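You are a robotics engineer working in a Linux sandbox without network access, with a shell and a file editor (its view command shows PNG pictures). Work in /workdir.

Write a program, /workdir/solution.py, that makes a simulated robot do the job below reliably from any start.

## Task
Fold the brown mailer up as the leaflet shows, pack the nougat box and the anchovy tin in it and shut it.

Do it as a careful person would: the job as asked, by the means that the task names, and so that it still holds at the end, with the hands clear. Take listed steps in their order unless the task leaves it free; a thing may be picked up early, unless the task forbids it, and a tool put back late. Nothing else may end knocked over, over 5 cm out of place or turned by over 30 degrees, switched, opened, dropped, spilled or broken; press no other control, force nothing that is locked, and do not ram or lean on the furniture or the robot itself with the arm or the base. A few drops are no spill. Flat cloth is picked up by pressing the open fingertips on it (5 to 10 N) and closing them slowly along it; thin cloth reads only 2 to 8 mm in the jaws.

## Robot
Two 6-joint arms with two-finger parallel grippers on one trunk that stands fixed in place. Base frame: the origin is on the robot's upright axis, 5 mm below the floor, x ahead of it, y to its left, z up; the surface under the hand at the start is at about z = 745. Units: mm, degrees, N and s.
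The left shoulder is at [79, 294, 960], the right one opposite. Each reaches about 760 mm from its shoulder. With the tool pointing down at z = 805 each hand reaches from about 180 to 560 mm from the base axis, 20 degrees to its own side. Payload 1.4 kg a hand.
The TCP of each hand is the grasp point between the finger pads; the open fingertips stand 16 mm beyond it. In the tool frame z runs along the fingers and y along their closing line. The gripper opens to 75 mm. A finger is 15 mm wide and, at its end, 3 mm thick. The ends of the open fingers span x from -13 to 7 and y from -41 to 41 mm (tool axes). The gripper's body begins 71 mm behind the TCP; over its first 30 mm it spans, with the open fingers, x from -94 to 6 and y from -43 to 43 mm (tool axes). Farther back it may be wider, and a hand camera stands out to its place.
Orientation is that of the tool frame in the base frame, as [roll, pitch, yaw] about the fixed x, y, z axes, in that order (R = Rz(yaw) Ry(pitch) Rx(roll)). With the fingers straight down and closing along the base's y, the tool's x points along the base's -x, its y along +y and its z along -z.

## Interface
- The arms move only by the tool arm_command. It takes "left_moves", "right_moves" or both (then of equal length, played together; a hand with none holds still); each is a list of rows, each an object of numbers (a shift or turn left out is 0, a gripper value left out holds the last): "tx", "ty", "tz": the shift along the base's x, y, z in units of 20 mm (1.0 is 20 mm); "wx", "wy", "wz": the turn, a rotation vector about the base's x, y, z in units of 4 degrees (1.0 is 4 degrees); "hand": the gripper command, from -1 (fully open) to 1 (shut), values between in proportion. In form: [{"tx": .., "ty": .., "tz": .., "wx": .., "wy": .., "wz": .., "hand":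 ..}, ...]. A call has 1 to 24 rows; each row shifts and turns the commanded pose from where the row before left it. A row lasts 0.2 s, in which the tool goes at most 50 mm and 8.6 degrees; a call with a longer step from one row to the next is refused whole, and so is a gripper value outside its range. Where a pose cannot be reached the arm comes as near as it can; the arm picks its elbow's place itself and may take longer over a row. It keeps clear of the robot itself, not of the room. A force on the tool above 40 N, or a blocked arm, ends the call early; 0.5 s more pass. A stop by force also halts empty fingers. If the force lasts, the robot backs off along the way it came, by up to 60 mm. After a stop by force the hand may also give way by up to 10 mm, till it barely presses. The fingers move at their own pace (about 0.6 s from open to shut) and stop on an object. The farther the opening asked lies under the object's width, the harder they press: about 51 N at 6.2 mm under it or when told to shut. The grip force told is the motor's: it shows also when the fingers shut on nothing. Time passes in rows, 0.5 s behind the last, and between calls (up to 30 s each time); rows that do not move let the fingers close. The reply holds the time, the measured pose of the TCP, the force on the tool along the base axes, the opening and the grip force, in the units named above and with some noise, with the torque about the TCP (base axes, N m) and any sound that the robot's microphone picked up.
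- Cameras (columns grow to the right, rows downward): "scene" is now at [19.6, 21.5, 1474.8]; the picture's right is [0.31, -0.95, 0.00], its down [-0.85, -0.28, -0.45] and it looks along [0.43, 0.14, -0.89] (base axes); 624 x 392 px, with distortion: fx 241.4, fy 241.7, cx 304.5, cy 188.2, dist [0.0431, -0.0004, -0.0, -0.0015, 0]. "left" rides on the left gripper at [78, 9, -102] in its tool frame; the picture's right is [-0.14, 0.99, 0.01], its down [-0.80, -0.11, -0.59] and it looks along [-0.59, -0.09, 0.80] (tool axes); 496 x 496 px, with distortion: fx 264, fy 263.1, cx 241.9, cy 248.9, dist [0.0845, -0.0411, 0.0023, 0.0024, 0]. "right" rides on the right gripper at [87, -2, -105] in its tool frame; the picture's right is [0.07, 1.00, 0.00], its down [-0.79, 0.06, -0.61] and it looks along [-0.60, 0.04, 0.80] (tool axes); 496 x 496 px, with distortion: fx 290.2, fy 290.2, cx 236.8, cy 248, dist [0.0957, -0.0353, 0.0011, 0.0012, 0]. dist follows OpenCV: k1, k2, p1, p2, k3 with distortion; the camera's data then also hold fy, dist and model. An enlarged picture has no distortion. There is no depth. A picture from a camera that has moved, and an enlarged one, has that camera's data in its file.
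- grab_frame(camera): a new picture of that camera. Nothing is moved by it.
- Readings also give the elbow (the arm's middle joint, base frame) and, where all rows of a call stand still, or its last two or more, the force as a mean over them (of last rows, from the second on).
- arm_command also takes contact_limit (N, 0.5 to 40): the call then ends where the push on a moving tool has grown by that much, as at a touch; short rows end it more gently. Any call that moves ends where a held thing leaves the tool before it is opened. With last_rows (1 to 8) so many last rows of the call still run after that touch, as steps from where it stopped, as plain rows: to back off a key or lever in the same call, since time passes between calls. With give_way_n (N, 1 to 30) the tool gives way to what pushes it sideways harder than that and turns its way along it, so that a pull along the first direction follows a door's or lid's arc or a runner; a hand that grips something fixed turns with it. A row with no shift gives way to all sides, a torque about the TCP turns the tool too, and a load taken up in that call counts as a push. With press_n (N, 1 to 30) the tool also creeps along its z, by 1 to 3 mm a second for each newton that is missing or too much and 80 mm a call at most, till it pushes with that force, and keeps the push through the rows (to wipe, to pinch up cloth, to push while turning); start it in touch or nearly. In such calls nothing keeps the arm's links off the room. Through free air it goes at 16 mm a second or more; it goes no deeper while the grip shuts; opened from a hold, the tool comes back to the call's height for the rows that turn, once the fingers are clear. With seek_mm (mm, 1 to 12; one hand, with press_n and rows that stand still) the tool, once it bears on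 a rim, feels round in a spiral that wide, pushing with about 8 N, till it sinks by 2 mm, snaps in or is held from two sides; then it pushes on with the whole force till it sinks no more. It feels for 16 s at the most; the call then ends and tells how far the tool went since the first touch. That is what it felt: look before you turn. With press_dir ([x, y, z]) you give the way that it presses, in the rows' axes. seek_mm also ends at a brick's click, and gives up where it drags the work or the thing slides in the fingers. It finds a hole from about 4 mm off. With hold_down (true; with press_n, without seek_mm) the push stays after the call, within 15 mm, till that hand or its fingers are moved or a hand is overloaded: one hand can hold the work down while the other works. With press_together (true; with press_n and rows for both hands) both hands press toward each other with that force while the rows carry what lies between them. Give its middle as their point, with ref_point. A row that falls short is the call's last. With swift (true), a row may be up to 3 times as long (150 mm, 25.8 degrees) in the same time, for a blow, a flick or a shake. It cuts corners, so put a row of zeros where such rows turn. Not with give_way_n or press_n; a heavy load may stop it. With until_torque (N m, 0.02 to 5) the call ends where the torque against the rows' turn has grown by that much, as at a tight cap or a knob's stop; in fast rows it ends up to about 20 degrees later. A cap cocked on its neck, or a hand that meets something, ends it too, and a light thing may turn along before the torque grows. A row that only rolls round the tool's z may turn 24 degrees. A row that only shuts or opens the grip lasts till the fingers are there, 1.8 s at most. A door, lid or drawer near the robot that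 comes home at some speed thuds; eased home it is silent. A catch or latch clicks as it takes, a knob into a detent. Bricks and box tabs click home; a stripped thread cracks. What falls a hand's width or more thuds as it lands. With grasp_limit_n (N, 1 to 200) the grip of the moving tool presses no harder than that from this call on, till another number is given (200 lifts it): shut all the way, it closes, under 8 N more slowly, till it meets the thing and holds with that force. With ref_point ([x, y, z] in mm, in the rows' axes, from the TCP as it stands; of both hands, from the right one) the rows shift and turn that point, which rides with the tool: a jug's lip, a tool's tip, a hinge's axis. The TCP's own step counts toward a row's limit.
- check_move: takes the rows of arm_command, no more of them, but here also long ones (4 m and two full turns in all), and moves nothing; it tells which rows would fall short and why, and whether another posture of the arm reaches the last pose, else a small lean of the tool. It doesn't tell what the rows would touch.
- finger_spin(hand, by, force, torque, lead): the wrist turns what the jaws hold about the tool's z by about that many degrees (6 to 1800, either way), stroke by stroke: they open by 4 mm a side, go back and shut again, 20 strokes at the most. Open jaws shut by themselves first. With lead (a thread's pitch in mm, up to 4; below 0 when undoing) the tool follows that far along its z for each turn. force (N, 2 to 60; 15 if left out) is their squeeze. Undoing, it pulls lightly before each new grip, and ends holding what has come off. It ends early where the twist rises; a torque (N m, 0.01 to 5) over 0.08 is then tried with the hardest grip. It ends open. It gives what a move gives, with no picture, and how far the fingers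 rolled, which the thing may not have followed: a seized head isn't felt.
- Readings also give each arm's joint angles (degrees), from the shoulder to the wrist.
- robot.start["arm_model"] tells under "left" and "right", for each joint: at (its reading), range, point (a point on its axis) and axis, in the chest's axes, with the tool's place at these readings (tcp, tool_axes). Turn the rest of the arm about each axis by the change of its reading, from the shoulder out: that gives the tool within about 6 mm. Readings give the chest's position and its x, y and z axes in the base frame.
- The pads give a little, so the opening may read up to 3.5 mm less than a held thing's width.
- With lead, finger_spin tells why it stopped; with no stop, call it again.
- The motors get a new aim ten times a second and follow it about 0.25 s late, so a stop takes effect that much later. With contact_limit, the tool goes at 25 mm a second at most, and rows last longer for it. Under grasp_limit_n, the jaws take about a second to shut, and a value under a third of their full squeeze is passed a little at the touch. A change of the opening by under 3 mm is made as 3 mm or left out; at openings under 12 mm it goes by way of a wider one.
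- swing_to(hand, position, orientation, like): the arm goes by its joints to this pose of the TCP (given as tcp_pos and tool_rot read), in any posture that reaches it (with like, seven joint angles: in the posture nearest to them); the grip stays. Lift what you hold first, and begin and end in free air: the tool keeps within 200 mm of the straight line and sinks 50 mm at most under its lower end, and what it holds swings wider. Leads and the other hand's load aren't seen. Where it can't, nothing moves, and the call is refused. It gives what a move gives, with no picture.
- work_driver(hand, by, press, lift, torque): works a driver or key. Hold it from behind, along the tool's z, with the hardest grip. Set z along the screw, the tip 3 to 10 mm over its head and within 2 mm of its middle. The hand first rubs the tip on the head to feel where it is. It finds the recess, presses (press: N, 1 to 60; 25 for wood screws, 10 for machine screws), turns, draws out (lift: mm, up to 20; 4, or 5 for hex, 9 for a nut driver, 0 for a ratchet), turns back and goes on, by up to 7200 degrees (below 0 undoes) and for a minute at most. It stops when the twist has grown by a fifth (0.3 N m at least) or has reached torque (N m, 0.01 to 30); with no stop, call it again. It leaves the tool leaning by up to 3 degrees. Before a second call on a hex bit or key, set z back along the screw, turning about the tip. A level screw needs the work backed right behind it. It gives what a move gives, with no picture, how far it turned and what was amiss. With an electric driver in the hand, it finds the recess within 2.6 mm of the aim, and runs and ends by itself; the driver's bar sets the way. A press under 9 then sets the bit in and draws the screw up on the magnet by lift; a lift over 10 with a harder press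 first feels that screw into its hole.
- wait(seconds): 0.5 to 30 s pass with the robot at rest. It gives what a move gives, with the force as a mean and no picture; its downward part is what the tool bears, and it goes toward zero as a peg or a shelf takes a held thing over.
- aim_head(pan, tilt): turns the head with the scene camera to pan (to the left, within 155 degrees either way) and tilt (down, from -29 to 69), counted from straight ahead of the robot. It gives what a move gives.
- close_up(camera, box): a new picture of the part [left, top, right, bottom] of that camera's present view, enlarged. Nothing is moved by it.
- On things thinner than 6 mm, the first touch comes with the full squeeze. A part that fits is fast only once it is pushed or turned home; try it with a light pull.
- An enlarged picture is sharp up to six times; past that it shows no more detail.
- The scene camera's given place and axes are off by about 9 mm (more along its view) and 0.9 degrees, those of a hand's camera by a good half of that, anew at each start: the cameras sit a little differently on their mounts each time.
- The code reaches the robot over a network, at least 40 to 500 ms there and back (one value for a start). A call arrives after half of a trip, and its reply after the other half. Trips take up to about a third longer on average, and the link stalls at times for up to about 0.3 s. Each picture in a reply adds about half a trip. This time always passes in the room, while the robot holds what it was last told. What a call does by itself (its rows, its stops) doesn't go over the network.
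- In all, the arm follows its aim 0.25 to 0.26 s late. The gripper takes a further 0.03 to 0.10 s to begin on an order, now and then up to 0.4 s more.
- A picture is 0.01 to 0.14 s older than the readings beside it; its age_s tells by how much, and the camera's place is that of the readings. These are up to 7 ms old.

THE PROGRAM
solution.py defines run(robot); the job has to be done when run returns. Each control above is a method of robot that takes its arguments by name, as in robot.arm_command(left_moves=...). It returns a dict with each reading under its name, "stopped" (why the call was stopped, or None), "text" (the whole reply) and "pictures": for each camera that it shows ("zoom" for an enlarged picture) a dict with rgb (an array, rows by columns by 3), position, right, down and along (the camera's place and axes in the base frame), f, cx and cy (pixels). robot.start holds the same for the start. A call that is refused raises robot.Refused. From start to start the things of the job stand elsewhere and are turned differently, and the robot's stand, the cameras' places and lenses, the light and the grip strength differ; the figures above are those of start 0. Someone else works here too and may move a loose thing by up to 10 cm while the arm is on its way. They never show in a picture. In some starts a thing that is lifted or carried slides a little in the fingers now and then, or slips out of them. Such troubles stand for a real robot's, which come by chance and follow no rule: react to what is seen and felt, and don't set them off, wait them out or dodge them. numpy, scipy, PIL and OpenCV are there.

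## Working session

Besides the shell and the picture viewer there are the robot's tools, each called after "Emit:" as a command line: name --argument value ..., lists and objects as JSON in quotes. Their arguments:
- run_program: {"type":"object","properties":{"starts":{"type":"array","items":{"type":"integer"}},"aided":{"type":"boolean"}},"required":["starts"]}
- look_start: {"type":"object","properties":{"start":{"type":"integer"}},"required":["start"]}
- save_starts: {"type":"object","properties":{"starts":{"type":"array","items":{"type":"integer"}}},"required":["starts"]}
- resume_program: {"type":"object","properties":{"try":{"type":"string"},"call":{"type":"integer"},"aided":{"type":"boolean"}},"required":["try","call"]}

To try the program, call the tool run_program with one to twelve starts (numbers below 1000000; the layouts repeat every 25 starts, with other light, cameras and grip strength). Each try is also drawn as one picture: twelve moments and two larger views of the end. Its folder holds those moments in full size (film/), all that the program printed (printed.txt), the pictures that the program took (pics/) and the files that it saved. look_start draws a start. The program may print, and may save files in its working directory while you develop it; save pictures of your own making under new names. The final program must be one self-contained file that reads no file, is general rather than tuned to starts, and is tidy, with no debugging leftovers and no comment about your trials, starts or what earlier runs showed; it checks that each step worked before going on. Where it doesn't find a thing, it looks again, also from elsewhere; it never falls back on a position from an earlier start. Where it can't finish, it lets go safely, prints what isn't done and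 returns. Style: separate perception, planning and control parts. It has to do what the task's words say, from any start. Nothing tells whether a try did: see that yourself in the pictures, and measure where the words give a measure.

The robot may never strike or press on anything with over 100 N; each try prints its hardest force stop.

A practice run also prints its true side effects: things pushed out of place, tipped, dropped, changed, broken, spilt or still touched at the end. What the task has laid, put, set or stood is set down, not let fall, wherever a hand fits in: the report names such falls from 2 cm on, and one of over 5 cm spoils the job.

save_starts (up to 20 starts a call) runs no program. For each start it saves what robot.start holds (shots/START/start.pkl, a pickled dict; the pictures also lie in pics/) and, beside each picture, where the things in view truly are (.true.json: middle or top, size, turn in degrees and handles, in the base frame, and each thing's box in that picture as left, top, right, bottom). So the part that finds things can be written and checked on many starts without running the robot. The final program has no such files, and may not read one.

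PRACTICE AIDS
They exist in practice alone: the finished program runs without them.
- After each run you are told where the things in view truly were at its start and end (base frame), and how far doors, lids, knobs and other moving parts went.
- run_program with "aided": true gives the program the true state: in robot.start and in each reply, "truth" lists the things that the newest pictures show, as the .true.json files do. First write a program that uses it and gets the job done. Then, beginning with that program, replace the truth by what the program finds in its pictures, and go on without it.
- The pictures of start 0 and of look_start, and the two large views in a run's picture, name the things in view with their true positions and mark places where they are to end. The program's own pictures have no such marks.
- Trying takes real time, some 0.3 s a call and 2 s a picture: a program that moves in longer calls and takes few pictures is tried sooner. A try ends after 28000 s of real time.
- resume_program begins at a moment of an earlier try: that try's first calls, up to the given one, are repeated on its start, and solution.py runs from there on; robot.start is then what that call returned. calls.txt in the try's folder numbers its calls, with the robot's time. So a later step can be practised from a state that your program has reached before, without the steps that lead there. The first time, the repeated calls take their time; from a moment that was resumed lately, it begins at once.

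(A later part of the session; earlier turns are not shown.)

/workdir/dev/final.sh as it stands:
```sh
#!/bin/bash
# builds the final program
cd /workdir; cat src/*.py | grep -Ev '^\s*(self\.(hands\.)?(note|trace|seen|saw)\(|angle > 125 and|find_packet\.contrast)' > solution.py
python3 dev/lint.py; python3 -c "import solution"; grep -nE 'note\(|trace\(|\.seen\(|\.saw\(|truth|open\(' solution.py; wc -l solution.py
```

```bash
cd /workdir && diff -rq src bak/v10; dev/final.sh && cp solution.py bak/final_098.py && diff bak/final_089.py solution.py
```

```text
unused def run
longest line 144 3
2096 solution.py
1148a1149,1156
>     def bracing(self, rise, force=0.0, off=0.0, width=72):
>         """Open jaws, with one fingertip on the lid and the other behind the back wall, or off it by some degrees."""
>         top = self.on_top(rise, force)
>         _, across, up = (self.mailer.at(0, 57, 49) - top.p) @ self.mailer.axes
>         way = self.fingertip(top.p, atan2(up, across) + off, top.force)
>         lever = (np.hypot(across, up) - width / 2) * way.R[:, 1]
>         return replace(way, p=top.p + lever, torque=np.cross(top.force, lever) / 1000, width=width, turn=4)
> 
1149a1158
>         """The aim lies a little beyond the tuck, since the box gives."""
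1151c1160
<         return self.fingertip(turn @ vec(0, 252, -4) + shift, 58, force * turn[:, 2])
---
>         return self.fingertip(turn @ vec(0, 249, 6) + shift, 58, force * turn[:, 2])
1702c1711
<         """One hand brings the lid down while the other bends the tuck in behind the front wall."""
---
>         """One hand brings the lid down and keeps the box from sliding off, while the other bends the tuck in behind the front wall."""
1704c1713
<         first, stop = lid.on_top(start - 15), lid.fingertip(self.mailer.at(0, -60, 45), 58)
---
>         first, stop = lid.on_top(start - 15), lid.fingertip(self.mailer.at(0, -56, 45), 58)
1711c1720,1721
<         beside = lid.on_tuck(138, tuck - 25).back(30, speed=15)
---
>         left.move(lid.bracing(138, 1, 18), Way(rows=2), lid.bracing(138, 1), Way(rows=2))
>         beside = lid.on_tuck(138, tuck - 40).back(30, speed=15)
1715,1717c1725,1728
<         rises = (142, 147, 152, 156, 159, 159, 159, 159)
<         self.body.follow({left: [lid.on_top(rise, 2) for rise in rises], right: [lid.on_tuck(rise, 112, 2) for rise in rises]}, most=7 * Z)
<         right.move(lid.on_tuck(159, 80), lid.on_tuck(159, 80).back(40))
---
>         rises = (142, 146, 149, 152, 156, 160, 160, 160)
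>         self.body.follow({left: [lid.bracing(rise - 2, 2) for rise in rises], right: [lid.on_tuck(rise, 112, 2) for rise in rises]},
>                          most=vec(0, 3, 7))
>         right.move(lid.on_tuck(160, 65), lid.on_tuck(160, 65).back(40))
1725c1736
<             arm.move(*self.travel(arm, lid.on_top(150)))
---
>             arm.move(*self.travel(arm, lid.bracing(150, off=18)))
1727c1738
<             arm.move(lid.on_top(rise, force), Way(rows=8))
---
>             arm.move(lid.bracing(rise, force), Way(rows=8))
1729c1740
<         arm.move(Way(rows=4, **SLACK), lid.on_top(165), lid.on_top(135), lid.on_top(135).back(40, speed=15))
---
>         arm.move(Way(rows=4, **SLACK), lid.bracing(165, off=18), lid.bracing(135, off=25), lid.bracing(135, off=25).back(40, speed=15))
2071c2082
<         self.achieve(lambda: felt_home[-1] and self.angle("back wall", "lid") > 171, lambda: felt_home.append(self.hands.shut()),
---
>         self.achieve(lambda: felt_home[-1] and self.angle("back wall", "lid") > 171, lambda: felt_home.append(self.hands.shut()), 5,
```

Emit:
run_program --starts '[9001,9003,9004,9005,9007,9008,9010,9012,9013,9016,9019,9024]'

```text
start 9001: the program ran to its end; ended at 1399 s after 670 calls; force stops 0; side effects: none; picture: runs/098_start9001/film.png
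truly, at the start (base frame, mm): brown mailer middle [480.0, 114.0, 744.0], turned -72.0 degrees; nougat box middle [461.0, 516.0, 751.0], turned -109.0 degrees; brown mailer inside top [484.0, 115.0, 745.0], turned -72.0 degrees; anchovy tin middle [535.0, -206.0, 752.0], turned -36.0 degrees; brown mailer left inner wall middle [421.0, 296.0, 744.0], turned to 0.0 degrees (shut 90.0, open 0.0); brown mailer left front ear middle [366.0, 197.0, 744.0], turned to -0.0 degrees (shut 90.0, open 0.0); brown mailer left wall top middle [432.0, 264.0, 744.0], turned to 0.0 degrees (shut 90.0, open 0.0); brown mailer left outer wall middle [442.0, 232.0, 744.0], turned to -0.0 degrees (shut 90.0, open 0.0); brown mailer left back ear middle [524.0, 248.0, 744.0], turned to 0.0 degrees (shut 90.0, open 0.0); brown mailer front wall middle [400.0, 88.0, 744.0], turned to 0.0 degrees (shut 90.0, open 0.0); brown mailer back wall middle [560.0, 140.0, 744.0], turned to -0.0 degrees (shut 90.0, open 0.0); brown mailer left lid wing middle [608.0, 265.0, 744.0], turned to 0.0 degrees (shut 90.0, open 0.0); brown mailer right front ear middle [435.0, -20.0, 744.0], turned to -0.0 degrees (shut 90.0, open 0.0); brown mailer lid middle [639.0, 165.0, 744.0], turned to -0.0 degrees (shut 90.0, open 0.0); brown mailer right outer wall middle [518.0, -4.0, 744.0], turned to -0.0 degrees (shut 90.0, open 0.0)
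truly, at the end (base frame, mm): nougat box middle [413.0, 14.0, 754.0], turned 180.0 degrees; brown mailer left front ear middle [323.0, -19.0, 773.0], turned to 89.5 degrees (shut 90.0, open 0.0); brown mailer left wall top middle [323.0, 12.0, 805.0], turned to 92.8 degrees (shut 90.0, open 0.0); brown mailer front wall middle [413.0, -43.0, 774.0], turned to 89.2 degrees (shut 90.0, open 0.0); brown mailer tuck flap middle [413.0, -40.0, 773.0], turned to 88.3 degrees (shut 90.0, open 0.0); brown mailer left lid wing middle [333.0, 13.0, 780.0], turned to 95.1 degrees (shut 90.0, open 0.0); brown mailer left outer wall middle [319.0, 12.0, 774.0], turned to 89.6 degrees (shut 90.0, open 0.0); brown mailer left inner wall middle [326.0, 12.0, 774.0], turned to 86.5 degrees (shut 90.0, open 0.0); brown mailer lid middle [413.0, 12.0, 802.0], turned to 91.3 degrees (shut 90.0, open 0.0); brown mailer right front ear middle [503.0, -19.0, 773.0], turned to 89.5 degrees (shut 90.0, open 0.0); brown mailer back wall middle [413.0, 65.0, 774.0], turned to 91.3 degrees (shut 90.0, open 0.0); brown mailer right wall top middle [503.0, 12.0, 805.0], turned to 92.1 degrees (shut 90.0, open 0.0); brown mailer right lid wing middle [494.0, 12.0, 780.0], turned to 92.3 degrees (shut 90.0, open 0.0); brown mailer right inner wall middle [499.0, 12.0, 774.0], turned to 87.2 degrees (shut 90.0, open 0.0); brown mailer right outer wall middle [506.0, 12.0, 774.0], turned to 89.6 degrees (shut 90.0, open 0.0)
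truly, parts that move: brown mailer left inner wall turns from 90 (shut) to 0 (open) degrees: 0 at the start, 0 to 106.2 on the way, 86.5 at the end; brown mailer left front ear turns from 90 (shut) to 0 (open) degrees: -0 at the start, -76.7 to 147.2 on the way, 89.5 at the end; brown mailer left wall top turns from 90 (shut) to 0 (open) degrees: 0 at the start, 0 to 98.8 on the way, 92.8 at the end; brown mailer left outer wall turns from 90 (shut) to 0 (open) degrees: -0 at the start, -0.2 to 90.4 on the way, 89.6 at the end; brown mailer left back ear turns from 90 (shut) to 0 (open) degrees: 0 at the start, -75.3 to 148.1 on the way, 89.5 at the end; brown mailer front wall turns from 90 (shut) to 0 (open) degrees: 0 at the start, 0 to 160.5 on the way, 89.2 at the end; brown mailer back wall turns from 90 (shut) to 0 (open) degrees: -0 at the start, -0.4 to 160.2 on the way, 91.3 at the end; brown mailer left lid wing turns from 90 (shut) to 0 (open) degrees: 0 at the start, 0 to 163.9 on the way, 95.1 at the end
The mailer is folded, packed and shut.

start 9003: the program ran to its end; ended at 1324 s after 663 calls; force stops 0; side effects: none; picture: runs/098_start9003/film.png
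truly, at the start (base frame, mm): brown mailer middle [375.0, -83.0, 743.0], turned -83.0 degrees; nougat box middle [499.0, 216.0, 750.0], turned 142.0 degrees; brown mailer inside top [379.0, -83.0, 745.0], turned -83.0 degrees; anchovy tin middle [349.0, -456.0, 752.0], turned 149.0 degrees; brown mailer right outer wall middle [390.0, -206.0, 743.0], turned to -0.0 degrees (shut 90.0, open 0.0); brown mailer right wall top middle [394.0, -240.0, 743.0], turned to -0.0 degrees (shut 90.0, open 0.0); brown mailer right front ear middle [306.0, -206.0, 743.0], turned to -0.0 degrees (shut 90.0, open 0.0); brown mailer right inner wall middle [398.0, -273.0, 743.0], turned to 0.0 degrees (shut 90.0, open 0.0); brown mailer right back ear middle [471.0, -186.0, 743.0], turned to -0.0 degrees (shut 90.0, open 0.0); brown mailer front wall middle [291.0, -94.0, 743.0], turned to 0.0 degrees (shut 90.0, open 0.0); brown mailer back wall middle [459.0, -73.0, 743.0], turned to -0.0 degrees (shut 90.0, open 0.0); brown mailer right lid wing middle [554.0, -167.0, 743.0], turned to 0.0 degrees (shut 90.0, open 0.0); piston middle [223.0, 640.0, 767.0], turned -96.0 degrees; brown mailer lid middle [541.0, -63.0, 743.0], turned to -0.0 degrees (shut 90.0, open 0.0); steel barrel middle [363.0, 678.0, 787.0], turned -155.0 degrees; brown mailer left front ear middle [278.0, 19.0, 743.0], turned to -0.0 degrees (shut 90.0, open 0.0)
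truly, at the end (base frame, mm): nougat box middle [418.0, 1.0, 753.0], turned -178.0 degrees; brown mailer left wall top middle [323.0, -1.0, 804.0], turned to 92.8 degrees (shut 90.0, open 0.0); brown mailer front wall middle [415.0, -52.0, 773.0], turned to 89.4 degrees (shut 90.0, open 0.0); brown mailer tuck flap middle [415.0, -49.0, 773.0], turned to 88.1 degrees (shut 90.0, open 0.0); brown mailer left lid wing middle [331.0, 0.0, 780.0], turned to 90.1 degrees (shut 90.0, open 0.0); brown mailer left outer wall middle [319.0, -1.0, 774.0], turned to 89.6 degrees (shut 90.0, open 0.0); brown mailer left inner wall middle [327.0, -1.0, 774.0], turned to 86.6 degrees (shut 90.0, open 0.0); brown mailer lid middle [413.0, 3.0, 802.0], turned to 91.5 degrees (shut 90.0, open 0.0); brown mailer right front ear middle [504.0, -24.0, 773.0], turned to 89.5 degrees (shut 90.0, open 0.0); piston middle [223.0, 640.0, 767.0], turned -96.0 degrees; brown mailer right wall top middle [503.0, 6.0, 804.0], turned to 92.7 degrees (shut 90.0, open 0.0); brown mailer right lid wing middle [495.0, 7.0, 779.0], turned to 89.8 degrees (shut 90.0, open 0.0); brown mailer back wall middle [411.0, 56.0, 774.0], turned to 91.0 degrees (shut 90.0, open 0.0); brown mailer right inner wall middle [499.0, 6.0, 774.0], turned to 86.6 degrees (shut 90.0, open 0.0); brown mailer right outer wall middle [506.0, 6.0, 774.0], turned to 89.6 degrees (shut 90.0, open 0.0); steel barrel middle [363.0, 678.0, 787.0], turned -155.0 degrees
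truly, parts that move: brown mailer right outer wall turns from 90 (shut) to 0 (open) degrees: -0 at the start, -0 to 90.4 on the way, 89.6 at the end; brown mailer right wall top turns from 90 (shut) to 0 (open) degrees: -0 at the start, -0.1 to 99.2 on the way, 92.7 at the end; brown mailer right front ear turns from 90 (shut) to 0 (open) degrees: -0 at the start, -74.9 to 147.7 on the way, 89.5 at the end; brown mailer right inner wall turns from 90 (shut) to 0 (open) degrees: 0 at the start, 0 to 99.5 on the way, 86.6 at the end; brown mailer right back ear turns from 90 (shut) to 0 (open) degrees: -0 at the start, -73.8 to 145 on the way, 89.5 at the end; brown mailer front wall turns from 90 (shut) to 0 (open) degrees: 0 at the start, 0 to 160 on the way, 89.4 at the end; brown mailer back wall turns from 90 (shut) to 0 (open) degrees: -0 at the start, -0 to 159.7 on the way, 91 at the end; brown mailer right lid wing turns from 90 (shut) to 0 (open) degrees: 0 at the start, 0 to 155.2 on the way, 89.8 at the end
The mailer is folded, packed and shut.

start 9004: the program ran to its end; ended at 1405 s after 732 calls; force stops 1, the hardest at 40 N; side effects: none; picture: runs/098_start9004/film.png
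truly, at the start (base frame, mm): brown mailer middle [405.0, 170.0, 734.0], turned -174.0 degrees; nougat box middle [393.0, 462.0, 741.0], turned 31.0 degrees; brown mailer inside top [406.0, 166.0, 736.0], turned -174.0 degrees; anchovy tin middle [382.0, -194.0, 743.0], turned 121.0 degrees; brown mailer right lid wing middle [320.0, -8.0, 734.0], turned to 0.0 degrees (shut 90.0, open 0.0); brown mailer right back ear middle [301.0, 76.0, 734.0], turned to 0.0 degrees (shut 90.0, open 0.0); brown mailer right wall top middle [249.0, 154.0, 734.0], turned to -0.0 degrees (shut 90.0, open 0.0); brown mailer right outer wall middle [282.0, 157.0, 734.0], turned to -0.0 degrees (shut 90.0, open 0.0); brown mailer right inner wall middle [215.0, 150.0, 734.0], turned to -0.0 degrees (shut 90.0, open 0.0); brown mailer lid middle [423.0, 4.0, 734.0], turned to -0.0 degrees (shut 90.0, open 0.0); brown mailer back wall middle [415.0, 86.0, 734.0], turned to -0.0 degrees (shut 90.0, open 0.0); brown mailer tuck flap middle [432.0, -75.0, 734.0], turned to -0.0 degrees (shut 90.0, open 0.0); piston middle [71.0, 772.0, 758.0], turned -113.0 degrees; brown mailer right front ear middle [284.0, 241.0, 734.0], turned to -0.0 degrees (shut 90.0, open 0.0); steel barrel middle [234.0, 875.0, 778.0], turned -122.0 degrees; brown mailer left lid wing middle [527.0, 15.0, 734.0], turned to 0.0 degrees (shut 90.0, open 0.0)
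truly, at the end (base frame, mm): nougat box middle [417.0, 7.0, 744.0], turned 1.0 degrees; brown mailer left wall top middle [325.0, 5.0, 795.0], turned to 92.5 degrees (shut 90.0, open 0.0); brown mailer front wall middle [416.0, -48.0, 764.0], turned to 89.2 degrees (shut 90.0, open 0.0); brown mailer tuck flap middle [416.0, -45.0, 764.0], turned to 88.3 degrees (shut 90.0, open 0.0); brown mailer left lid wing middle [335.0, 6.0, 771.0], turned to 93.4 degrees (shut 90.0, open 0.0); brown mailer left outer wall middle [322.0, 5.0, 765.0], turned to 89.6 degrees (shut 90.0, open 0.0); brown mailer left inner wall middle [329.0, 5.0, 765.0], turned to 86.8 degrees (shut 90.0, open 0.0); brown mailer lid middle [416.0, 7.0, 793.0], turned to 91.3 degrees (shut 90.0, open 0.0); brown mailer right front ear middle [506.0, -23.0, 764.0], turned to 89.5 degrees (shut 90.0, open 0.0); brown mailer right wall top middle [506.0, 7.0, 795.0], turned to 91.7 degrees (shut 90.0, open 0.0); mailer leaflet middle [637.0, -276.0, 865.0], turned -100.0 degrees; brown mailer back wall middle [415.0, 60.0, 765.0], turned to 91.3 degrees (shut 90.0, open 0.0); brown mailer right lid wing middle [498.0, 8.0, 770.0], turned to 89.3 degrees (shut 90.0, open 0.0); brown mailer right inner wall middle [502.0, 7.0, 765.0], turned to 87.6 degrees (shut 90.0, open 0.0); brown mailer right outer wall middle [509.0, 7.0, 765.0], turned to 89.6 degrees (shut 90.0, open 0.0)
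truly, parts that move: brown mailer right lid wing turns from 90 (shut) to 0 (open) degrees: 0 at the start, 0 to 154.4 on the way, 89.3 at the end; brown mailer right back ear turns from 90 (shut) to 0 (open) degrees: 0 at the start, -73.3 to 149.3 on the way, 89.5 at the end; brown mailer right wall top turns from 90 (shut) to 0 (open) degrees: -0 at the start, -0 to 99.1 on the way, 91.7 at the end; brown mailer right outer wall turns from 90 (shut) to 0 (open) degrees: -0 at the start, -0 to 90.4 on the way, 89.6 at the end; brown mailer right inner wall turns from 90 (shut) to 0 (open) degrees: -0 at the start, -0 to 111.4 on the way, 87.6 at the end; brown mailer lid turns from 90 (shut) to 0 (open) degrees: -0 at the start, -100.5 to 91.3 on the way, 91.3 at the end; brown mailer back wall turns from 90 (shut) to 0 (open) degrees: -0 at the start, -0 to 159.6 on the way, 91.3 at the end; brown mailer tuck flap turns from 90 (shut) to 0 (open) degrees: -0 at the start, -11.9 to 128.1 on the way, 88.3 at the end
The mailer is folded, packed and shut.

start 9005: the program ran to its end; ended at 1411 s after 686 calls; force stops 0; side effects: none; picture: runs/098_start9005/film.png
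truly, at the start (base frame, mm): brown mailer middle [450.0, -121.0, 748.0], turned -107.0 degrees; nougat box middle [595.0, 167.0, 755.0], turned 126.0 degrees; brown mailer inside top [454.0, -122.0, 750.0], turned -107.0 degrees; anchovy tin middle [374.0, -380.0, 756.0], turned -35.0 degrees; brown mailer right front ear middle [337.0, -205.0, 748.0], turned to -0.0 degrees (shut 90.0, open 0.0); brown mailer right wall top middle [404.0, -272.0, 748.0], turned to 0.0 degrees (shut 90.0, open 0.0); brown mailer right inner wall middle [394.0, -304.0, 748.0], turned to 0.0 degrees (shut 90.0, open 0.0); brown mailer right outer wall middle [414.0, -240.0, 748.0], turned to -0.0 degrees (shut 90.0, open 0.0); brown mailer right back ear middle [496.0, -254.0, 748.0], turned to -0.0 degrees (shut 90.0, open 0.0); brown mailer front wall middle [370.0, -96.0, 748.0], turned to 0.0 degrees (shut 90.0, open 0.0); brown mailer back wall middle [531.0, -146.0, 748.0], turned to -0.0 degrees (shut 90.0, open 0.0); brown mailer right lid wing middle [580.0, -270.0, 748.0], turned to 0.0 degrees (shut 90.0, open 0.0); piston middle [388.0, 671.0, 771.0], turned -46.0 degrees; brown mailer left front ear middle [404.0, 12.0, 748.0], turned to -0.0 degrees (shut 90.0, open 0.0); brown mailer lid middle [610.0, -170.0, 748.0], turned to -0.0 degrees (shut 90.0, open 0.0); brown mailer left outer wall middle [487.0, -3.0, 748.0], turned to -0.0 degrees (shut 90.0, open 0.0)
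truly, at the end (base frame, mm): nougat box middle [427.0, 12.0, 758.0], turned -179.0 degrees; brown mailer left front ear middle [335.0, -19.0, 778.0], turned to 89.5 degrees (shut 90.0, open 0.0); brown mailer left wall top middle [334.0, 12.0, 809.0], turned to 92.8 degrees (shut 90.0, open 0.0); brown mailer front wall middle [425.0, -42.0, 778.0], turned to 89.2 degrees (shut 90.0, open 0.0); brown mailer tuck flap middle [425.0, -39.0, 777.0], turned to 88.3 degrees (shut 90.0, open 0.0); brown mailer left lid wing middle [342.0, 13.0, 784.0], turned to 89.7 degrees (shut 90.0, open 0.0); brown mailer left outer wall middle [331.0, 11.0, 779.0], turned to 89.6 degrees (shut 90.0, open 0.0); brown mailer left inner wall middle [338.0, 12.0, 779.0], turned to 86.5 degrees (shut 90.0, open 0.0); brown mailer lid middle [424.0, 13.0, 807.0], turned to 91.3 degrees (shut 90.0, open 0.0); brown mailer right front ear middle [515.0, -16.0, 778.0], turned to 89.5 degrees (shut 90.0, open 0.0); brown mailer right wall top middle [515.0, 14.0, 809.0], turned to 92.7 degrees (shut 90.0, open 0.0); brown mailer back wall middle [424.0, 66.0, 779.0], turned to 91.2 degrees (shut 90.0, open 0.0); brown mailer right lid wing middle [506.0, 15.0, 784.0], turned to 91.4 degrees (shut 90.0, open 0.0); brown mailer right inner wall middle [511.0, 14.0, 779.0], turned to 86.6 degrees (shut 90.0, open 0.0); brown mailer right outer wall middle [518.0, 14.0, 779.0], turned to 89.6 degrees (shut 90.0, open 0.0); piston middle [388.0, 671.0, 771.0], turned -46.0 degrees
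truly, parts that move: brown mailer right front ear turns from 90 (shut) to 0 (open) degrees: -0 at the start, -74.3 to 148 on the way, 89.5 at the end; brown mailer right wall top turns from 90 (shut) to 0 (open) degrees: 0 at the start, 0 to 99.5 on the way, 92.7 at the end; brown mailer right inner wall turns from 90 (shut) to 0 (open) degrees: 0 at the start, 0 to 102.9 on the way, 86.6 at the end; brown mailer right outer wall turns from 90 (shut) to 0 (open) degrees: -0 at the start, -0 to 90.4 on the way, 89.6 at the end; brown mailer right back ear turns from 90 (shut) to 0 (open) degrees: -0 at the start, -75.6 to 143.4 on the way, 89.5 at the end; brown mailer front wall turns from 90 (shut) to 0 (open) degrees: 0 at the start, 0 to 159.8 on the way, 89.2 at the end; brown mailer back wall turns from 90 (shut) to 0 (open) degrees: -0 at the start, -0 to 160.2 on the way, 91.2 at the end; brown mailer right lid wing turns from 90 (shut) to 0 (open) degrees: 0 at the start, -0.2 to 157.3 on the way, 91.4 at the end
The mailer is folded, packed and shut.

start 9007: the program ran to its end; ended at 1536 s after 688 calls; force stops 0; side effects: none; picture: runs/098_start9007/film.png
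truly, at the start (base frame, mm): brown mailer middle [465.0, -73.0, 750.0], turned -105.0 degrees; nougat box middle [461.0, 237.0, 757.0], turned -81.0 degrees; brown mailer inside top [468.0, -74.0, 751.0], turned -105.0 degrees; anchovy tin middle [418.0, -465.0, 758.0], turned 104.0 degrees; brown mailer right front ear middle [355.0, -162.0, 750.0], turned to -0.0 degrees (shut 90.0, open 0.0); brown mailer left front ear middle [413.0, 58.0, 750.0], turned to -0.0 degrees (shut 90.0, open 0.0); brown mailer right wall top middle [425.0, -226.0, 750.0], turned to -0.0 degrees (shut 90.0, open 0.0); brown mailer right outer wall middle [433.0, -193.0, 750.0], turned to -0.0 degrees (shut 90.0, open 0.0); brown mailer front wall middle [383.0, -52.0, 750.0], turned to 0.0 degrees (shut 90.0, open 0.0); brown mailer right inner wall middle [416.0, -258.0, 750.0], turned to 0.0 degrees (shut 90.0, open 0.0); brown mailer left outer wall middle [496.0, 47.0, 750.0], turned to -0.0 degrees (shut 90.0, open 0.0); brown mailer right back ear middle [516.0, -204.0, 750.0], turned to -0.0 degrees (shut 90.0, open 0.0); brown mailer left wall top middle [504.0, 80.0, 750.0], turned to 0.0 degrees (shut 90.0, open 0.0); brown mailer left inner wall middle [513.0, 112.0, 750.0], turned to 0.0 degrees (shut 90.0, open 0.0); brown mailer back wall middle [547.0, -94.0, 750.0], turned to -0.0 degrees (shut 90.0, open 0.0); brown mailer left back ear middle [574.0, 16.0, 750.0], turned to 0.0 degrees (shut 90.0, open 0.0)
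truly, at the end (base frame, mm): nougat box middle [407.0, 7.0, 760.0], turned 2.0 degrees; brown mailer left front ear middle [318.0, -22.0, 779.0], turned to 89.5 degrees (shut 90.0, open 0.0); brown mailer left wall top middle [317.0, 9.0, 811.0], turned to 92.8 degrees (shut 90.0, open 0.0); brown mailer front wall middle [409.0, -43.0, 780.0], turned to 89.2 degrees (shut 90.0, open 0.0); brown mailer tuck flap middle [409.0, -40.0, 779.0], turned to 88.3 degrees (shut 90.0, open 0.0); brown mailer left lid wing middle [325.0, 10.0, 786.0], turned to 89.0 degrees (shut 90.0, open 0.0); brown mailer left outer wall middle [314.0, 9.0, 780.0], turned to 89.6 degrees (shut 90.0, open 0.0); brown mailer left inner wall middle [321.0, 9.0, 780.0], turned to 86.5 degrees (shut 90.0, open 0.0); steel barrel middle [389.0, 590.0, 800.0], turned -54.0 degrees; brown mailer lid middle [407.0, 11.0, 808.0], turned to 91.3 degrees (shut 90.0, open 0.0); piston middle [283.0, 602.0, 773.0], turned -64.0 degrees; brown mailer right front ear middle [498.0, -17.0, 779.0], turned to 89.5 degrees (shut 90.0, open 0.0); brown mailer right wall top middle [497.0, 14.0, 811.0], turned to 91.4 degrees (shut 90.0, open 0.0); brown mailer right lid wing middle [487.0, 14.0, 786.0], turned to 94.3 degrees (shut 90.0, open 0.0); brown mailer back wall middle [406.0, 64.0, 780.0], turned to 91.2 degrees (shut 90.0, open 0.0); brown mailer right inner wall middle [493.0, 14.0, 781.0], turned to 88.0 degrees (shut 90.0, open 0.0)
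truly, parts that move: brown mailer right front ear turns from 90 (shut) to 0 (open) degrees: -0 at the start, -76.4 to 147.6 on the way, 89.5 at the end; brown mailer left front ear turns from 90 (shut) to 0 (open) degrees: -0 at the start, -76.4 to 145.7 on the way, 89.5 at the end; brown mailer right wall top turns from 90 (shut) to 0 (open) degrees: -0 at the start, -0 to 99.5 on the way, 91.4 at the end; brown mailer right outer wall turns from 90 (shut) to 0 (open) degrees: -0 at the start, -0 to 90.4 on the way, 89.5 at the end; brown mailer front wall turns from 90 (shut) to 0 (open) degrees: 0 at the start, 0 to 160.5 on the way, 89.2 at the end; brown mailer right inner wall turns from 90 (shut) to 0 (open) degrees: 0 at the start, 0 to 110.7 on the way, 88 at the end; brown mailer left outer wall turns from 90 (shut) to 0 (open) degrees: -0 at the start, -0.2 to 90.4 on the way, 89.6 at the end; brown mailer right back ear turns from 90 (shut) to 0 (open) degrees: -0 at the start, -75.1 to 146.3 on the way, 89.5 at the end
The mailer is folded, packed and shut.

start 9008: the program ran to its end; ended at 1387 s after 644 calls; force stops 0; side effects: none; picture: runs/098_start9008/film.png
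truly, at the start (base frame, mm): brown mailer middle [414.0, 80.0, 739.0], turned -63.0 degrees; nougat box middle [394.0, 475.0, 746.0], turned 127.0 degrees; brown mailer inside top [417.0, 82.0, 740.0], turned -63.0 degrees; anchovy tin middle [470.0, -245.0, 747.0], turned -9.0 degrees; steel barrel middle [186.0, 756.0, 786.0], turned -86.0 degrees; brown mailer left inner wall middle [328.0, 251.0, 739.0], turned to 0.0 degrees (shut 90.0, open 0.0); brown mailer left wall top middle [343.0, 221.0, 739.0], turned to 0.0 degrees (shut 90.0, open 0.0); brown mailer left outer wall middle [358.0, 191.0, 739.0], turned to -0.0 degrees (shut 90.0, open 0.0); brown mailer left back ear middle [437.0, 219.0, 739.0], turned to 0.0 degrees (shut 90.0, open 0.0); brown mailer left front ear middle [289.0, 144.0, 739.0], turned to -0.0 degrees (shut 90.0, open 0.0); brown mailer right front ear middle [391.0, -59.0, 739.0], turned to -0.0 degrees (shut 90.0, open 0.0)
truly, at the end (base frame, mm): brown mailer middle [407.0, 10.0, 739.0], turned 0.0 degrees; nougat box middle [406.0, 12.0, 749.0], turned -180.0 degrees; brown mailer left front ear middle [317.0, -21.0, 768.0], turned to 89.5 degrees (shut 90.0, open 0.0); brown mailer left wall top middle [316.0, 10.0, 800.0], turned to 92.9 degrees (shut 90.0, open 0.0); brown mailer front wall middle [407.0, -45.0, 769.0], turned to 89.2 degrees (shut 90.0, open 0.0); brown mailer tuck flap middle [407.0, -42.0, 768.0], turned to 88.3 degrees (shut 90.0, open 0.0); brown mailer left lid wing middle [326.0, 11.0, 775.0], turned to 92.1 degrees (shut 90.0, open 0.0); brown mailer left outer wall middle [313.0, 10.0, 770.0], turned to 89.6 degrees (shut 90.0, open 0.0); brown mailer left inner wall middle [320.0, 10.0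, 770.0], turned to 86.4 degrees (shut 90.0, open 0.0); brown mailer lid middle [407.0, 10.0, 798.0], turned to 91.3 degrees (shut 90.0, open 0.0); brown mailer right front ear middle [497.0, -21.0, 768.0], turned to 89.5 degrees (shut 90.0, open 0.0); brown mailer right wall top middle [497.0, 10.0, 800.0], turned to 91.9 degrees (shut 90.0, open 0.0); brown mailer back wall middle [407.0, 63.0, 770.0], turned to 91.2 degrees (shut 90.0, open 0.0); brown mailer right lid wing middle [487.0, 11.0, 775.0], turned to 94.8 degrees (shut 90.0, open 0.0); brown mailer right inner wall middle [493.0, 10.0, 770.0], turned to 87.4 degrees (shut 90.0, open 0.0); brown mailer right outer wall middle [500.0, 10.0, 770.0], turned to 89.6 degrees (shut 90.0, open 0.0)
truly, parts that move: brown mailer left inner wall turns from 90 (shut) to 0 (open) degrees: 0 at the start, 0 to 108.8 on the way, 86.4 at the end; brown mailer left wall top turns from 90 (shut) to 0 (open) degrees: 0 at the start, -0.1 to 98.9 on the way, 92.9 at the end; brown mailer left outer wall turns from 90 (shut) to 0 (open) degrees: -0 at the start, -0 to 90.4 on the way, 89.6 at the end; brown mailer left back ear turns from 90 (shut) to 0 (open) degrees: 0 at the start, -73 to 146.1 on the way, 89.5 at the end; brown mailer left front ear turns from 90 (shut) to 0 (open) degrees: -0 at the start, -76.7 to 147 on the way, 89.5 at the end; brown mailer right front ear turns from 90 (shut) to 0 (open) degrees: -0 at the start, -76.7 to 146.6 on the way, 89.5 at the end; brown mailer left lid wing turns from 90 (shut) to 0 (open) degrees: 0 at the start, -0.4 to 158.5 on the way, 92.1 at the end; brown mailer front wall turns from 90 (shut) to 0 (open) degrees: 0 at the start, 0 to 160.6 on the way, 89.2 at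 the end
The mailer is folded, packed and shut.

start 9010: the program ran to its end; ended at 1305 s after 664 calls; force stops 0; side effects: none; picture: runs/098_start9010/film.png
truly, at the start (base frame, mm): brown mailer middle [509.0, 151.0, 741.0], turned 8.0 degrees; nougat box middle [399.0, 477.0, 748.0], turned -166.0 degrees; brown mailer inside top [509.0, 155.0, 743.0], turned 8.0 degrees; anchovy tin middle [463.0, -33.0, 749.0], turned -17.0 degrees; brown mailer left lid wing middle [382.0, 302.0, 741.0], turned to -0.0 degrees (shut 90.0, open 0.0); brown mailer left back ear middle [385.0, 217.0, 741.0], turned to 0.0 degrees (shut 90.0, open 0.0); brown mailer lid middle [485.0, 317.0, 741.0], turned to 0.0 degrees (shut 90.0, open 0.0); brown mailer tuck flap middle [474.0, 395.0, 741.0], turned to -0.0 degrees (shut 90.0, open 0.0); brown mailer left inner wall middle [320.0, 124.0, 741.0], turned to -0.0 degrees (shut 90.0, open 0.0); brown mailer left wall top middle [353.0, 128.0, 741.0], turned to -0.0 degrees (shut 90.0, open 0.0); brown mailer left outer wall middle [386.0, 133.0, 741.0], turned to 0.0 degrees (shut 90.0, open 0.0); brown mailer back wall middle [497.0, 235.0, 741.0], turned to 0.0 degrees (shut 90.0, open 0.0); mailer leaflet middle [670.0, -186.0, 872.0], turned -85.0 degrees; brown mailer left front ear middle [409.0, 53.0, 741.0], turned to -0.0 degrees (shut 90.0, open 0.0); brown mailer right lid wing middle [588.0, 332.0, 741.0], turned to 0.0 degrees (shut 90.0, open 0.0); brown mailer right back ear middle [610.0, 250.0, 741.0], turned to -0.0 degrees (shut 90.0, open 0.0)
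truly, at the end (base frame, mm): nougat box middle [415.0, 14.0, 751.0], turned -179.0 degrees; brown mailer left front ear middle [322.0, -18.0, 771.0], turned to 89.5 degrees (shut 90.0, open 0.0); brown mailer left wall top middle [322.0, 12.0, 802.0], turned to 92.8 degrees (shut 90.0, open 0.0); brown mailer front wall middle [413.0, -41.0, 772.0], turned to 89.2 degrees (shut 90.0, open 0.0); brown mailer tuck flap middle [413.0, -38.0, 771.0], turned to 88.3 degrees (shut 90.0, open 0.0); brown mailer left lid wing middle [331.0, 13.0, 778.0], turned to 91.8 degrees (shut 90.0, open 0.0); brown mailer left outer wall middle [319.0, 12.0, 772.0], turned to 89.6 degrees (shut 90.0, open 0.0); brown mailer left inner wall middle [326.0, 13.0, 772.0], turned to 86.6 degrees (shut 90.0, open 0.0); brown mailer lid middle [412.0, 14.0, 800.0], turned to 91.3 degrees (shut 90.0, open 0.0); brown mailer right front ear middle [503.0, -16.0, 771.0], turned to 89.5 degrees (shut 90.0, open 0.0); brown mailer right wall top middle [502.0, 14.0, 802.0], turned to 92.8 degrees (shut 90.0, open 0.0); brown mailer right lid wing middle [493.0, 15.0, 778.0], turned to 92.5 degrees (shut 90.0, open 0.0); brown mailer back wall middle [412.0, 67.0, 772.0], turned to 91.3 degrees (shut 90.0, open 0.0); brown mailer right inner wall middle [499.0, 14.0, 772.0], turned to 86.6 degrees (shut 90.0, open 0.0); brown mailer right outer wall middle [506.0, 14.0, 772.0], turned to 89.6 degrees (shut 90.0, open 0.0); mailer leaflet middle [670.0, -186.0, 872.0], turned -85.0 degrees
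truly, parts that move: brown mailer left lid wing turns from 90 (shut) to 0 (open) degrees: -0 at the start, -9.1 to 158.8 on the way, 91.8 at the end; brown mailer left back ear turns from 90 (shut) to 0 (open) degrees: 0 at the start, -73.3 to 147.1 on the way, 89.5 at the end; brown mailer lid turns from 90 (shut) to 0 (open) degrees: 0 at the start, -99.5 to 91.3 on the way, 91.3 at the end; brown mailer tuck flap turns from 90 (shut) to 0 (open) degrees: -0 at the start, -11.8 to 127.8 on the way, 88.3 at the end; brown mailer left inner wall turns from 90 (shut) to 0 (open) degrees: -0 at the start, -0 to 99.1 on the way, 86.6 at the end; brown mailer left wall top turns from 90 (shut) to 0 (open) degrees: -0 at the start, -0 to 99.7 on the way, 92.8 at the end; brown mailer left outer wall turns from 90 (shut) to 0 (open) degrees: 0 at the start, 0 to 90.4 on the way, 89.6 at the end; brown mailer back wall turns from 90 (shut) to 0 (open) degrees: 0 at the start, 0 to 159.5 on the way, 91.3 at the end
The mailer is folded, packed and shut.

start 9012: the program ran to its end; ended at 1459 s after 698 calls; force stops 2, the hardest at 56 N; side effects: none; picture: runs/098_start9012/film.png
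truly, at the start (base frame, mm): brown mailer middle [371.0, -13.0, 746.0], turned -87.0 degrees; nougat box middle [438.0, 332.0, 753.0], turned -54.0 degrees; brown mailer inside top [375.0, -13.0, 748.0], turned -87.0 degrees; anchovy tin middle [311.0, -292.0, 755.0], turned -157.0 degrees; brown mailer right front ear middle [294.0, -131.0, 746.0], turned to -0.0 degrees (shut 90.0, open 0.0); brown mailer right outer wall middle [377.0, -137.0, 746.0], turned to -0.0 degrees (shut 90.0, open 0.0); brown mailer right wall top middle [379.0, -171.0, 746.0], turned to -0.0 degrees (shut 90.0, open 0.0); brown mailer right inner wall middle [381.0, -204.0, 746.0], turned to 0.0 degrees (shut 90.0, open 0.0); brown mailer front wall middle [287.0, -18.0, 746.0], turned to 0.0 degrees (shut 90.0, open 0.0); brown mailer left front ear middle [282.0, 96.0, 746.0], turned to -0.0 degrees (shut 90.0, open 0.0); brown mailer left wall top middle [362.0, 144.0, 746.0], turned to 0.0 degrees (shut 90.0, open 0.0); brown mailer left inner wall middle [360.0, 178.0, 746.0], turned to 0.0 degrees (shut 90.0, open 0.0); brown mailer right back ear middle [460.0, -122.0, 746.0], turned to -0.0 degrees (shut 90.0, open 0.0); brown mailer left outer wall middle [364.0, 111.0, 746.0], turned to -0.0 degrees (shut 90.0, open 0.0); brown mailer back wall middle [455.0, -9.0, 746.0], turned to -0.0 degrees (shut 90.0, open 0.0); brown mailer left back ear middle [448.0, 105.0, 746.0], turned to 0.0 degrees (shut 90.0, open 0.0)
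truly, at the end (base frame, mm): brown mailer middle [397.0, 15.0, 746.0], turned 2.0 degrees; nougat box middle [399.0, 15.0, 756.0], turned 2.0 degrees; brown mailer inside top [396.0, 19.0, 748.0], turned 2.0 degrees; brown mailer left front ear middle [308.0, -19.0, 776.0], turned to 89.5 degrees (shut 90.0, open 0.0); brown mailer left wall top middle [306.0, 12.0, 807.0], turned to 92.8 degrees (shut 90.0, open 0.0); brown mailer front wall middle [399.0, -39.0, 776.0], turned to 89.2 degrees (shut 90.0, open 0.0); brown mailer tuck flap middle [398.0, -36.0, 775.0], turned to 88.3 degrees (shut 90.0, open 0.0); brown mailer left lid wing middle [314.0, 13.0, 782.0], turned to 89.0 degrees (shut 90.0, open 0.0); brown mailer left outer wall middle [303.0, 12.0, 777.0], turned to 89.6 degrees (shut 90.0, open 0.0); brown mailer left inner wall middle [310.0, 12.0, 777.0], turned to 86.5 degrees (shut 90.0, open 0.0); brown mailer lid middle [397.0, 15.0, 805.0], turned to 91.3 degrees (shut 90.0, open 0.0); brown mailer right front ear middle [488.0, -12.0, 776.0], turned to 89.5 degrees (shut 90.0, open 0.0); brown mailer right wall top middle [487.0, 18.0, 807.0], turned to 91.3 degrees (shut 90.0, open 0.0); brown mailer back wall middle [395.0, 68.0, 777.0], turned to 91.2 degrees (shut 90.0, open 0.0); brown mailer right lid wing middle [479.0, 19.0, 782.0], turned to 89.8 degrees (shut 90.0, open 0.0); brown mailer right inner wall middle [483.0, 18.0, 777.0], turned to 88.0 degrees (shut 90.0, open 0.0)
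truly, parts that move: brown mailer right front ear turns from 90 (shut) to 0 (open) degrees: -0 at the start, -73.3 to 150.3 on the way, 89.5 at the end; brown mailer right outer wall turns from 90 (shut) to 0 (open) degrees: -0 at the start, -0 to 90.4 on the way, 89.5 at the end; brown mailer right wall top turns from 90 (shut) to 0 (open) degrees: -0 at the start, -0 to 99.2 on the way, 91.3 at the end; brown mailer right inner wall turns from 90 (shut) to 0 (open) degrees: 0 at the start, 0 to 106.6 on the way, 88 at the end; brown mailer front wall turns from 90 (shut) to 0 (open) degrees: 0 at the start, 0 to 159.5 on the way, 89.2 at the end; brown mailer left front ear turns from 90 (shut) to 0 (open) degrees: -0 at the start, -73.3 to 150.7 on the way, 89.5 at the end; brown mailer left wall top turns from 90 (shut) to 0 (open) degrees: 0 at the start, 0 to 99.7 on the way, 92.8 at the end; brown mailer left inner wall turns from 90 (shut) to 0 (open) degrees: 0 at the start, 0 to 99.6 on the way, 86.5 at the end
The mailer is folded, packed and shut.

start 9013: the program ran to its end; ended at 1410 s after 714 calls; force stops 0; side effects: none; picture: runs/098_start9013/film.png
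truly, at the start (base frame, mm): brown mailer middle [470.0, 102.0, 736.0], turned 143.0 degrees; nougat box middle [298.0, -346.0, 743.0], turned 99.0 degrees; brown mailer inside top [468.0, 99.0, 737.0], turned 143.0 degrees; anchovy tin middle [515.0, 331.0, 744.0], turned 19.0 degrees; brown mailer tuck flap middle [322.0, -95.0, 736.0], turned to -0.0 degrees (shut 90.0, open 0.0); brown mailer right lid wing middle [286.0, 30.0, 736.0], turned to 0.0 degrees (shut 90.0, open 0.0); brown mailer lid middle [370.0, -32.0, 736.0], turned to -0.0 degrees (shut 90.0, open 0.0); brown mailer left lid wing middle [453.0, -95.0, 736.0], turned to 0.0 degrees (shut 90.0, open 0.0); brown mailer back wall middle [419.0, 34.0, 736.0], turned to -0.0 degrees (shut 90.0, open 0.0); brown mailer right back ear middle [329.0, 104.0, 736.0], turned to -0.0 degrees (shut 90.0, open 0.0); steel barrel middle [496.0, 750.0, 780.0], turned -131.0 degrees; piston middle [421.0, 810.0, 758.0], turned -97.0 degrees; brown mailer left back ear middle [511.0, -32.0, 736.0], turned to 0.0 degrees (shut 90.0, open 0.0); brown mailer right outer wall middle [371.0, 177.0, 736.0], turned to -0.0 degrees (shut 90.0, open 0.0); brown mailer right wall top middle [344.0, 197.0, 736.0], turned to 0.0 degrees (shut 90.0, open 0.0); brown mailer right inner wall middle [317.0, 217.0, 736.0], turned to 0.0 degrees (shut 90.0, open 0.0)
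truly, at the end (base frame, mm): anchovy tin middle [428.0, 7.0, 764.0], turned 0.0 degrees; brown mailer left wall top middle [335.0, 8.0, 797.0], turned to 93.0 degrees (shut 90.0, open 0.0); brown mailer front wall middle [425.0, -46.0, 766.0], turned to 89.3 degrees (shut 90.0, open 0.0); brown mailer tuck flap middle [425.0, -43.0, 765.0], turned to 88.2 degrees (shut 90.0, open 0.0); brown mailer left lid wing middle [345.0, 9.0, 772.0], turned to 94.1 degrees (shut 90.0, open 0.0); brown mailer left outer wall middle [331.0, 8.0, 766.0], turned to 89.6 degrees (shut 90.0, open 0.0); mailer leaflet middle [511.0, -433.0, 867.0], turned -119.0 degrees; brown mailer left inner wall middle [339.0, 8.0, 766.0], turned to 86.3 degrees (shut 90.0, open 0.0); brown mailer lid middle [425.0, 8.0, 794.0], turned to 91.4 degrees (shut 90.0, open 0.0); brown mailer right front ear middle [515.0, -23.0, 765.0], turned to 89.5 degrees (shut 90.0, open 0.0); brown mailer right wall top middle [515.0, 8.0, 797.0], turned to 92.6 degrees (shut 90.0, open 0.0); brown mailer back wall middle [425.0, 61.0, 766.0], turned to 91.1 degrees (shut 90.0, open 0.0); brown mailer right lid wing middle [505.0, 9.0, 772.0], turned to 93.8 degrees (shut 90.0, open 0.0); brown mailer right inner wall middle [511.0, 8.0, 766.0], turned to 86.7 degrees (shut 90.0, open 0.0); brown mailer right outer wall middle [519.0, 8.0, 766.0], turned to 89.6 degrees (shut 90.0, open 0.0)
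truly, parts that move: brown mailer tuck flap turns from 90 (shut) to 0 (open) degrees: -0 at the start, -12.1 to 122.6 on the way, 88.2 at the end; brown mailer right lid wing turns from 90 (shut) to 0 (open) degrees: 0 at the start, 0 to 161.6 on the way, 93.8 at the end; brown mailer lid turns from 90 (shut) to 0 (open) degrees: -0 at the start, -100.3 to 91.4 on the way, 91.4 at the end; brown mailer left lid wing turns from 90 (shut) to 0 (open) degrees: 0 at the start, 0 to 162.4 on the way, 94.1 at the end; brown mailer back wall turns from 90 (shut) to 0 (open) degrees: -0 at the start, -0 to 158.7 on the way, 91.1 at the end; brown mailer right back ear turns from 90 (shut) to 0 (open) degrees: -0 at the start, -70.8 to 149.5 on the way, 89.5 at the end; brown mailer left back ear turns from 90 (shut) to 0 (open) degrees: 0 at the start, -70.8 to 150.7 on the way, 89.5 at the end; brown mailer right outer wall turns from 90 (shut) to 0 (open) degrees: -0 at the start, -0 to 90.4 on the way, 89.6 at the end
The mailer is folded, packed and shut.

start 9016: the program ran to its end; ended at 1384 s after 693 calls; force stops 0; side effects: none; picture: runs/098_start9016/film.png
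truly, at the start (base frame, mm): brown mailer middle [385.0, -4.0, 736.0], turned -90.0 degrees; nougat box middle [308.0, -323.0, 743.0], turned 109.0 degrees; brown mailer inside top [389.0, -4.0, 738.0], turned -90.0 degrees; anchovy tin middle [465.0, 285.0, 745.0], turned 5.0 degrees; brown mailer right inner wall middle [386.0, -195.0, 736.0], turned to 0.0 degrees (shut 90.0, open 0.0); brown mailer right wall top middle [386.0, -162.0, 736.0], turned to -0.0 degrees (shut 90.0, open 0.0); brown mailer right outer wall middle [385.0, -128.0, 736.0], turned to -0.0 degrees (shut 90.0, open 0.0); steel barrel middle [381.0, 660.0, 782.0], turned -66.0 degrees; brown mailer right front ear middle [302.0, -118.0, 736.0], turned to -0.0 degrees (shut 90.0, open 0.0); brown mailer right back ear middle [468.0, -117.0, 736.0], turned to -0.0 degrees (shut 90.0, open 0.0); piston middle [297.0, 714.0, 760.0], turned -119.0 degrees; brown mailer front wall middle [300.0, -5.0, 736.0], turned to 0.0 degrees (shut 90.0, open 0.0); brown mailer back wall middle [469.0, -4.0, 736.0], turned to -0.0 degrees (shut 90.0, open 0.0); brown mailer right lid wing middle [553.0, -108.0, 736.0], turned to 0.0 degrees (shut 90.0, open 0.0); mailer leaflet middle [501.0, -462.0, 867.0], turned -118.0 degrees; brown mailer lid middle [552.0, -3.0, 736.0], turned to -0.0 degrees (shut 90.0, open 0.0)
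truly, at the end (base frame, mm): anchovy tin middle [410.0, 4.0, 765.0], turned -1.0 degrees; brown mailer left wall top middle [317.0, 6.0, 797.0], turned to 93.0 degrees (shut 90.0, open 0.0); brown mailer front wall middle [406.0, -51.0, 766.0], turned to 89.2 degrees (shut 90.0, open 0.0); brown mailer tuck flap middle [406.0, -48.0, 765.0], turned to 88.3 degrees (shut 90.0, open 0.0); brown mailer left lid wing middle [325.0, 6.0, 772.0], turned to 89.3 degrees (shut 90.0, open 0.0); brown mailer left outer wall middle [313.0, 6.0, 767.0], turned to 89.6 degrees (shut 90.0, open 0.0); brown mailer left inner wall middle [321.0, 6.0, 767.0], turned to 86.3 degrees (shut 90.0, open 0.0); brown mailer lid middle [407.0, 4.0, 795.0], turned to 91.3 degrees (shut 90.0, open 0.0); mailer leaflet middle [501.0, -462.0, 867.0], turned -118.0 degrees; brown mailer right front ear middle [496.0, -29.0, 766.0], turned to 89.5 degrees (shut 90.0, open 0.0); brown mailer right wall top middle [497.0, 2.0, 797.0], turned to 92.0 degrees (shut 90.0, open 0.0); brown mailer right lid wing middle [489.0, 3.0, 772.0], turned to 90.3 degrees (shut 90.0, open 0.0); brown mailer back wall middle [408.0, 57.0, 767.0], turned to 91.2 degrees (shut 90.0, open 0.0); steel barrel middle [381.0, 660.0, 782.0], turned -66.0 degrees; brown mailer right inner wall middle [493.0, 2.0, 767.0], turned to 87.3 degrees (shut 90.0, open 0.0); brown mailer right outer wall middle [500.0, 2.0, 767.0], turned to 89.6 degrees (shut 90.0, open 0.0)
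truly, parts that move: brown mailer right inner wall turns from 90 (shut) to 0 (open) degrees: 0 at the start, 0 to 102.7 on the way, 87.3 at the end; brown mailer right wall top turns from 90 (shut) to 0 (open) degrees: -0 at the start, -0.1 to 99.4 on the way, 92 at the end; brown mailer right outer wall turns from 90 (shut) to 0 (open) degrees: -0 at the start, -0 to 90.4 on the way, 89.6 at the end; brown mailer right front ear turns from 90 (shut) to 0 (open) degrees: -0 at the start, -76.6 to 149.8 on the way, 89.5 at the end; brown mailer right back ear turns from 90 (shut) to 0 (open) degrees: -0 at the start, -73.5 to 146.2 on the way, 89.5 at the end; brown mailer front wall turns from 90 (shut) to 0 (open) degrees: 0 at the start, 0 to 160.6 on the way, 89.2 at the end; brown mailer back wall turns from 90 (shut) to 0 (open) degrees: -0 at the start, -0 to 159.5 on the way, 91.2 at the end; brown mailer right lid wing turns from 90 (shut) to 0 (open) degrees: 0 at the start, 0 to 155.7 on the way, 90.3 at the end
The mailer is folded, packed and shut.

start 9019: the program ran to its end; ended at 1389 s after 676 calls; force stops 0; side effects: none; picture: runs/098_start9019/film.png
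truly, at the start (base frame, mm): brown mailer middle [410.0, -26.0, 736.0], turned -75.0 degrees; nougat box middle [436.0, 301.0, 743.0], turned -85.0 degrees; brown mailer inside top [413.0, -25.0, 737.0], turned -75.0 degrees; anchovy tin middle [386.0, -321.0, 744.0], turned -35.0 degrees; brown mailer left inner wall middle [359.0, 158.0, 736.0], turned to 0.0 degrees (shut 90.0, open 0.0); brown mailer left wall top middle [368.0, 126.0, 736.0], turned to 0.0 degrees (shut 90.0, open 0.0); brown mailer left front ear middle [299.0, 61.0, 736.0], turned to -0.0 degrees (shut 90.0, open 0.0); brown mailer left outer wall middle [377.0, 93.0, 736.0], turned to -0.0 degrees (shut 90.0, open 0.0); brown mailer left back ear middle [459.0, 105.0, 736.0], turned to 0.0 degrees (shut 90.0, open 0.0); brown mailer right front ear middle [360.0, -158.0, 736.0], turned to -0.0 degrees (shut 90.0, open 0.0); brown mailer front wall middle [328.0, -49.0, 736.0], turned to 0.0 degrees (shut 90.0, open 0.0); brown mailer right outer wall middle [442.0, -146.0, 736.0], turned to -0.0 degrees (shut 90.0, open 0.0); brown mailer right wall top middle [451.0, -178.0, 736.0], turned to -0.0 degrees (shut 90.0, open 0.0); brown mailer back wall middle [491.0, -4.0, 736.0], turned to -0.0 degrees (shut 90.0, open 0.0); brown mailer right inner wall middle [460.0, -210.0, 736.0], turned to 0.0 degrees (shut 90.0, open 0.0); brown mailer left lid wing middle [544.0, 119.0, 736.0], turned to 0.0 degrees (shut 90.0, open 0.0)
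truly, at the end (base frame, mm): nougat box middle [423.0, 10.0, 746.0], turned 0.0 degrees; brown mailer inside top [419.0, 13.0, 737.0], turned 0.0 degrees; brown mailer left wall top middle [328.0, 9.0, 796.0], turned to 93.0 degrees (shut 90.0, open 0.0); brown mailer front wall middle [419.0, -45.0, 766.0], turned to 89.2 degrees (shut 90.0, open 0.0); brown mailer tuck flap middle [419.0, -42.0, 765.0], turned to 88.3 degrees (shut 90.0, open 0.0); brown mailer left lid wing middle [337.0, 10.0, 772.0], turned to 90.0 degrees (shut 90.0, open 0.0); brown mailer left outer wall middle [325.0, 9.0, 766.0], turned to 89.6 degrees (shut 90.0, open 0.0); brown mailer left inner wall middle [332.0, 9.0, 766.0], turned to 86.3 degrees (shut 90.0, open 0.0); brown mailer lid middle [419.0, 9.0, 794.0], turned to 91.3 degrees (shut 90.0, open 0.0); steel barrel middle [311.0, 654.0, 779.0], turned -138.0 degrees; brown mailer right front ear middle [509.0, -22.0, 765.0], turned to 89.5 degrees (shut 90.0, open 0.0); brown mailer right wall top middle [509.0, 9.0, 797.0], turned to 91.9 degrees (shut 90.0, open 0.0); brown mailer back wall middle [419.0, 62.0, 766.0], turned to 91.2 degrees (shut 90.0, open 0.0); mailer leaflet middle [593.0, -426.0, 867.0], turned -108.0 degrees; brown mailer right lid wing middle [500.0, 10.0, 772.0], turned to 90.5 degrees (shut 90.0, open 0.0); brown mailer right inner wall middle [505.0, 9.0, 766.0], turned to 87.5 degrees (shut 90.0, open 0.0)
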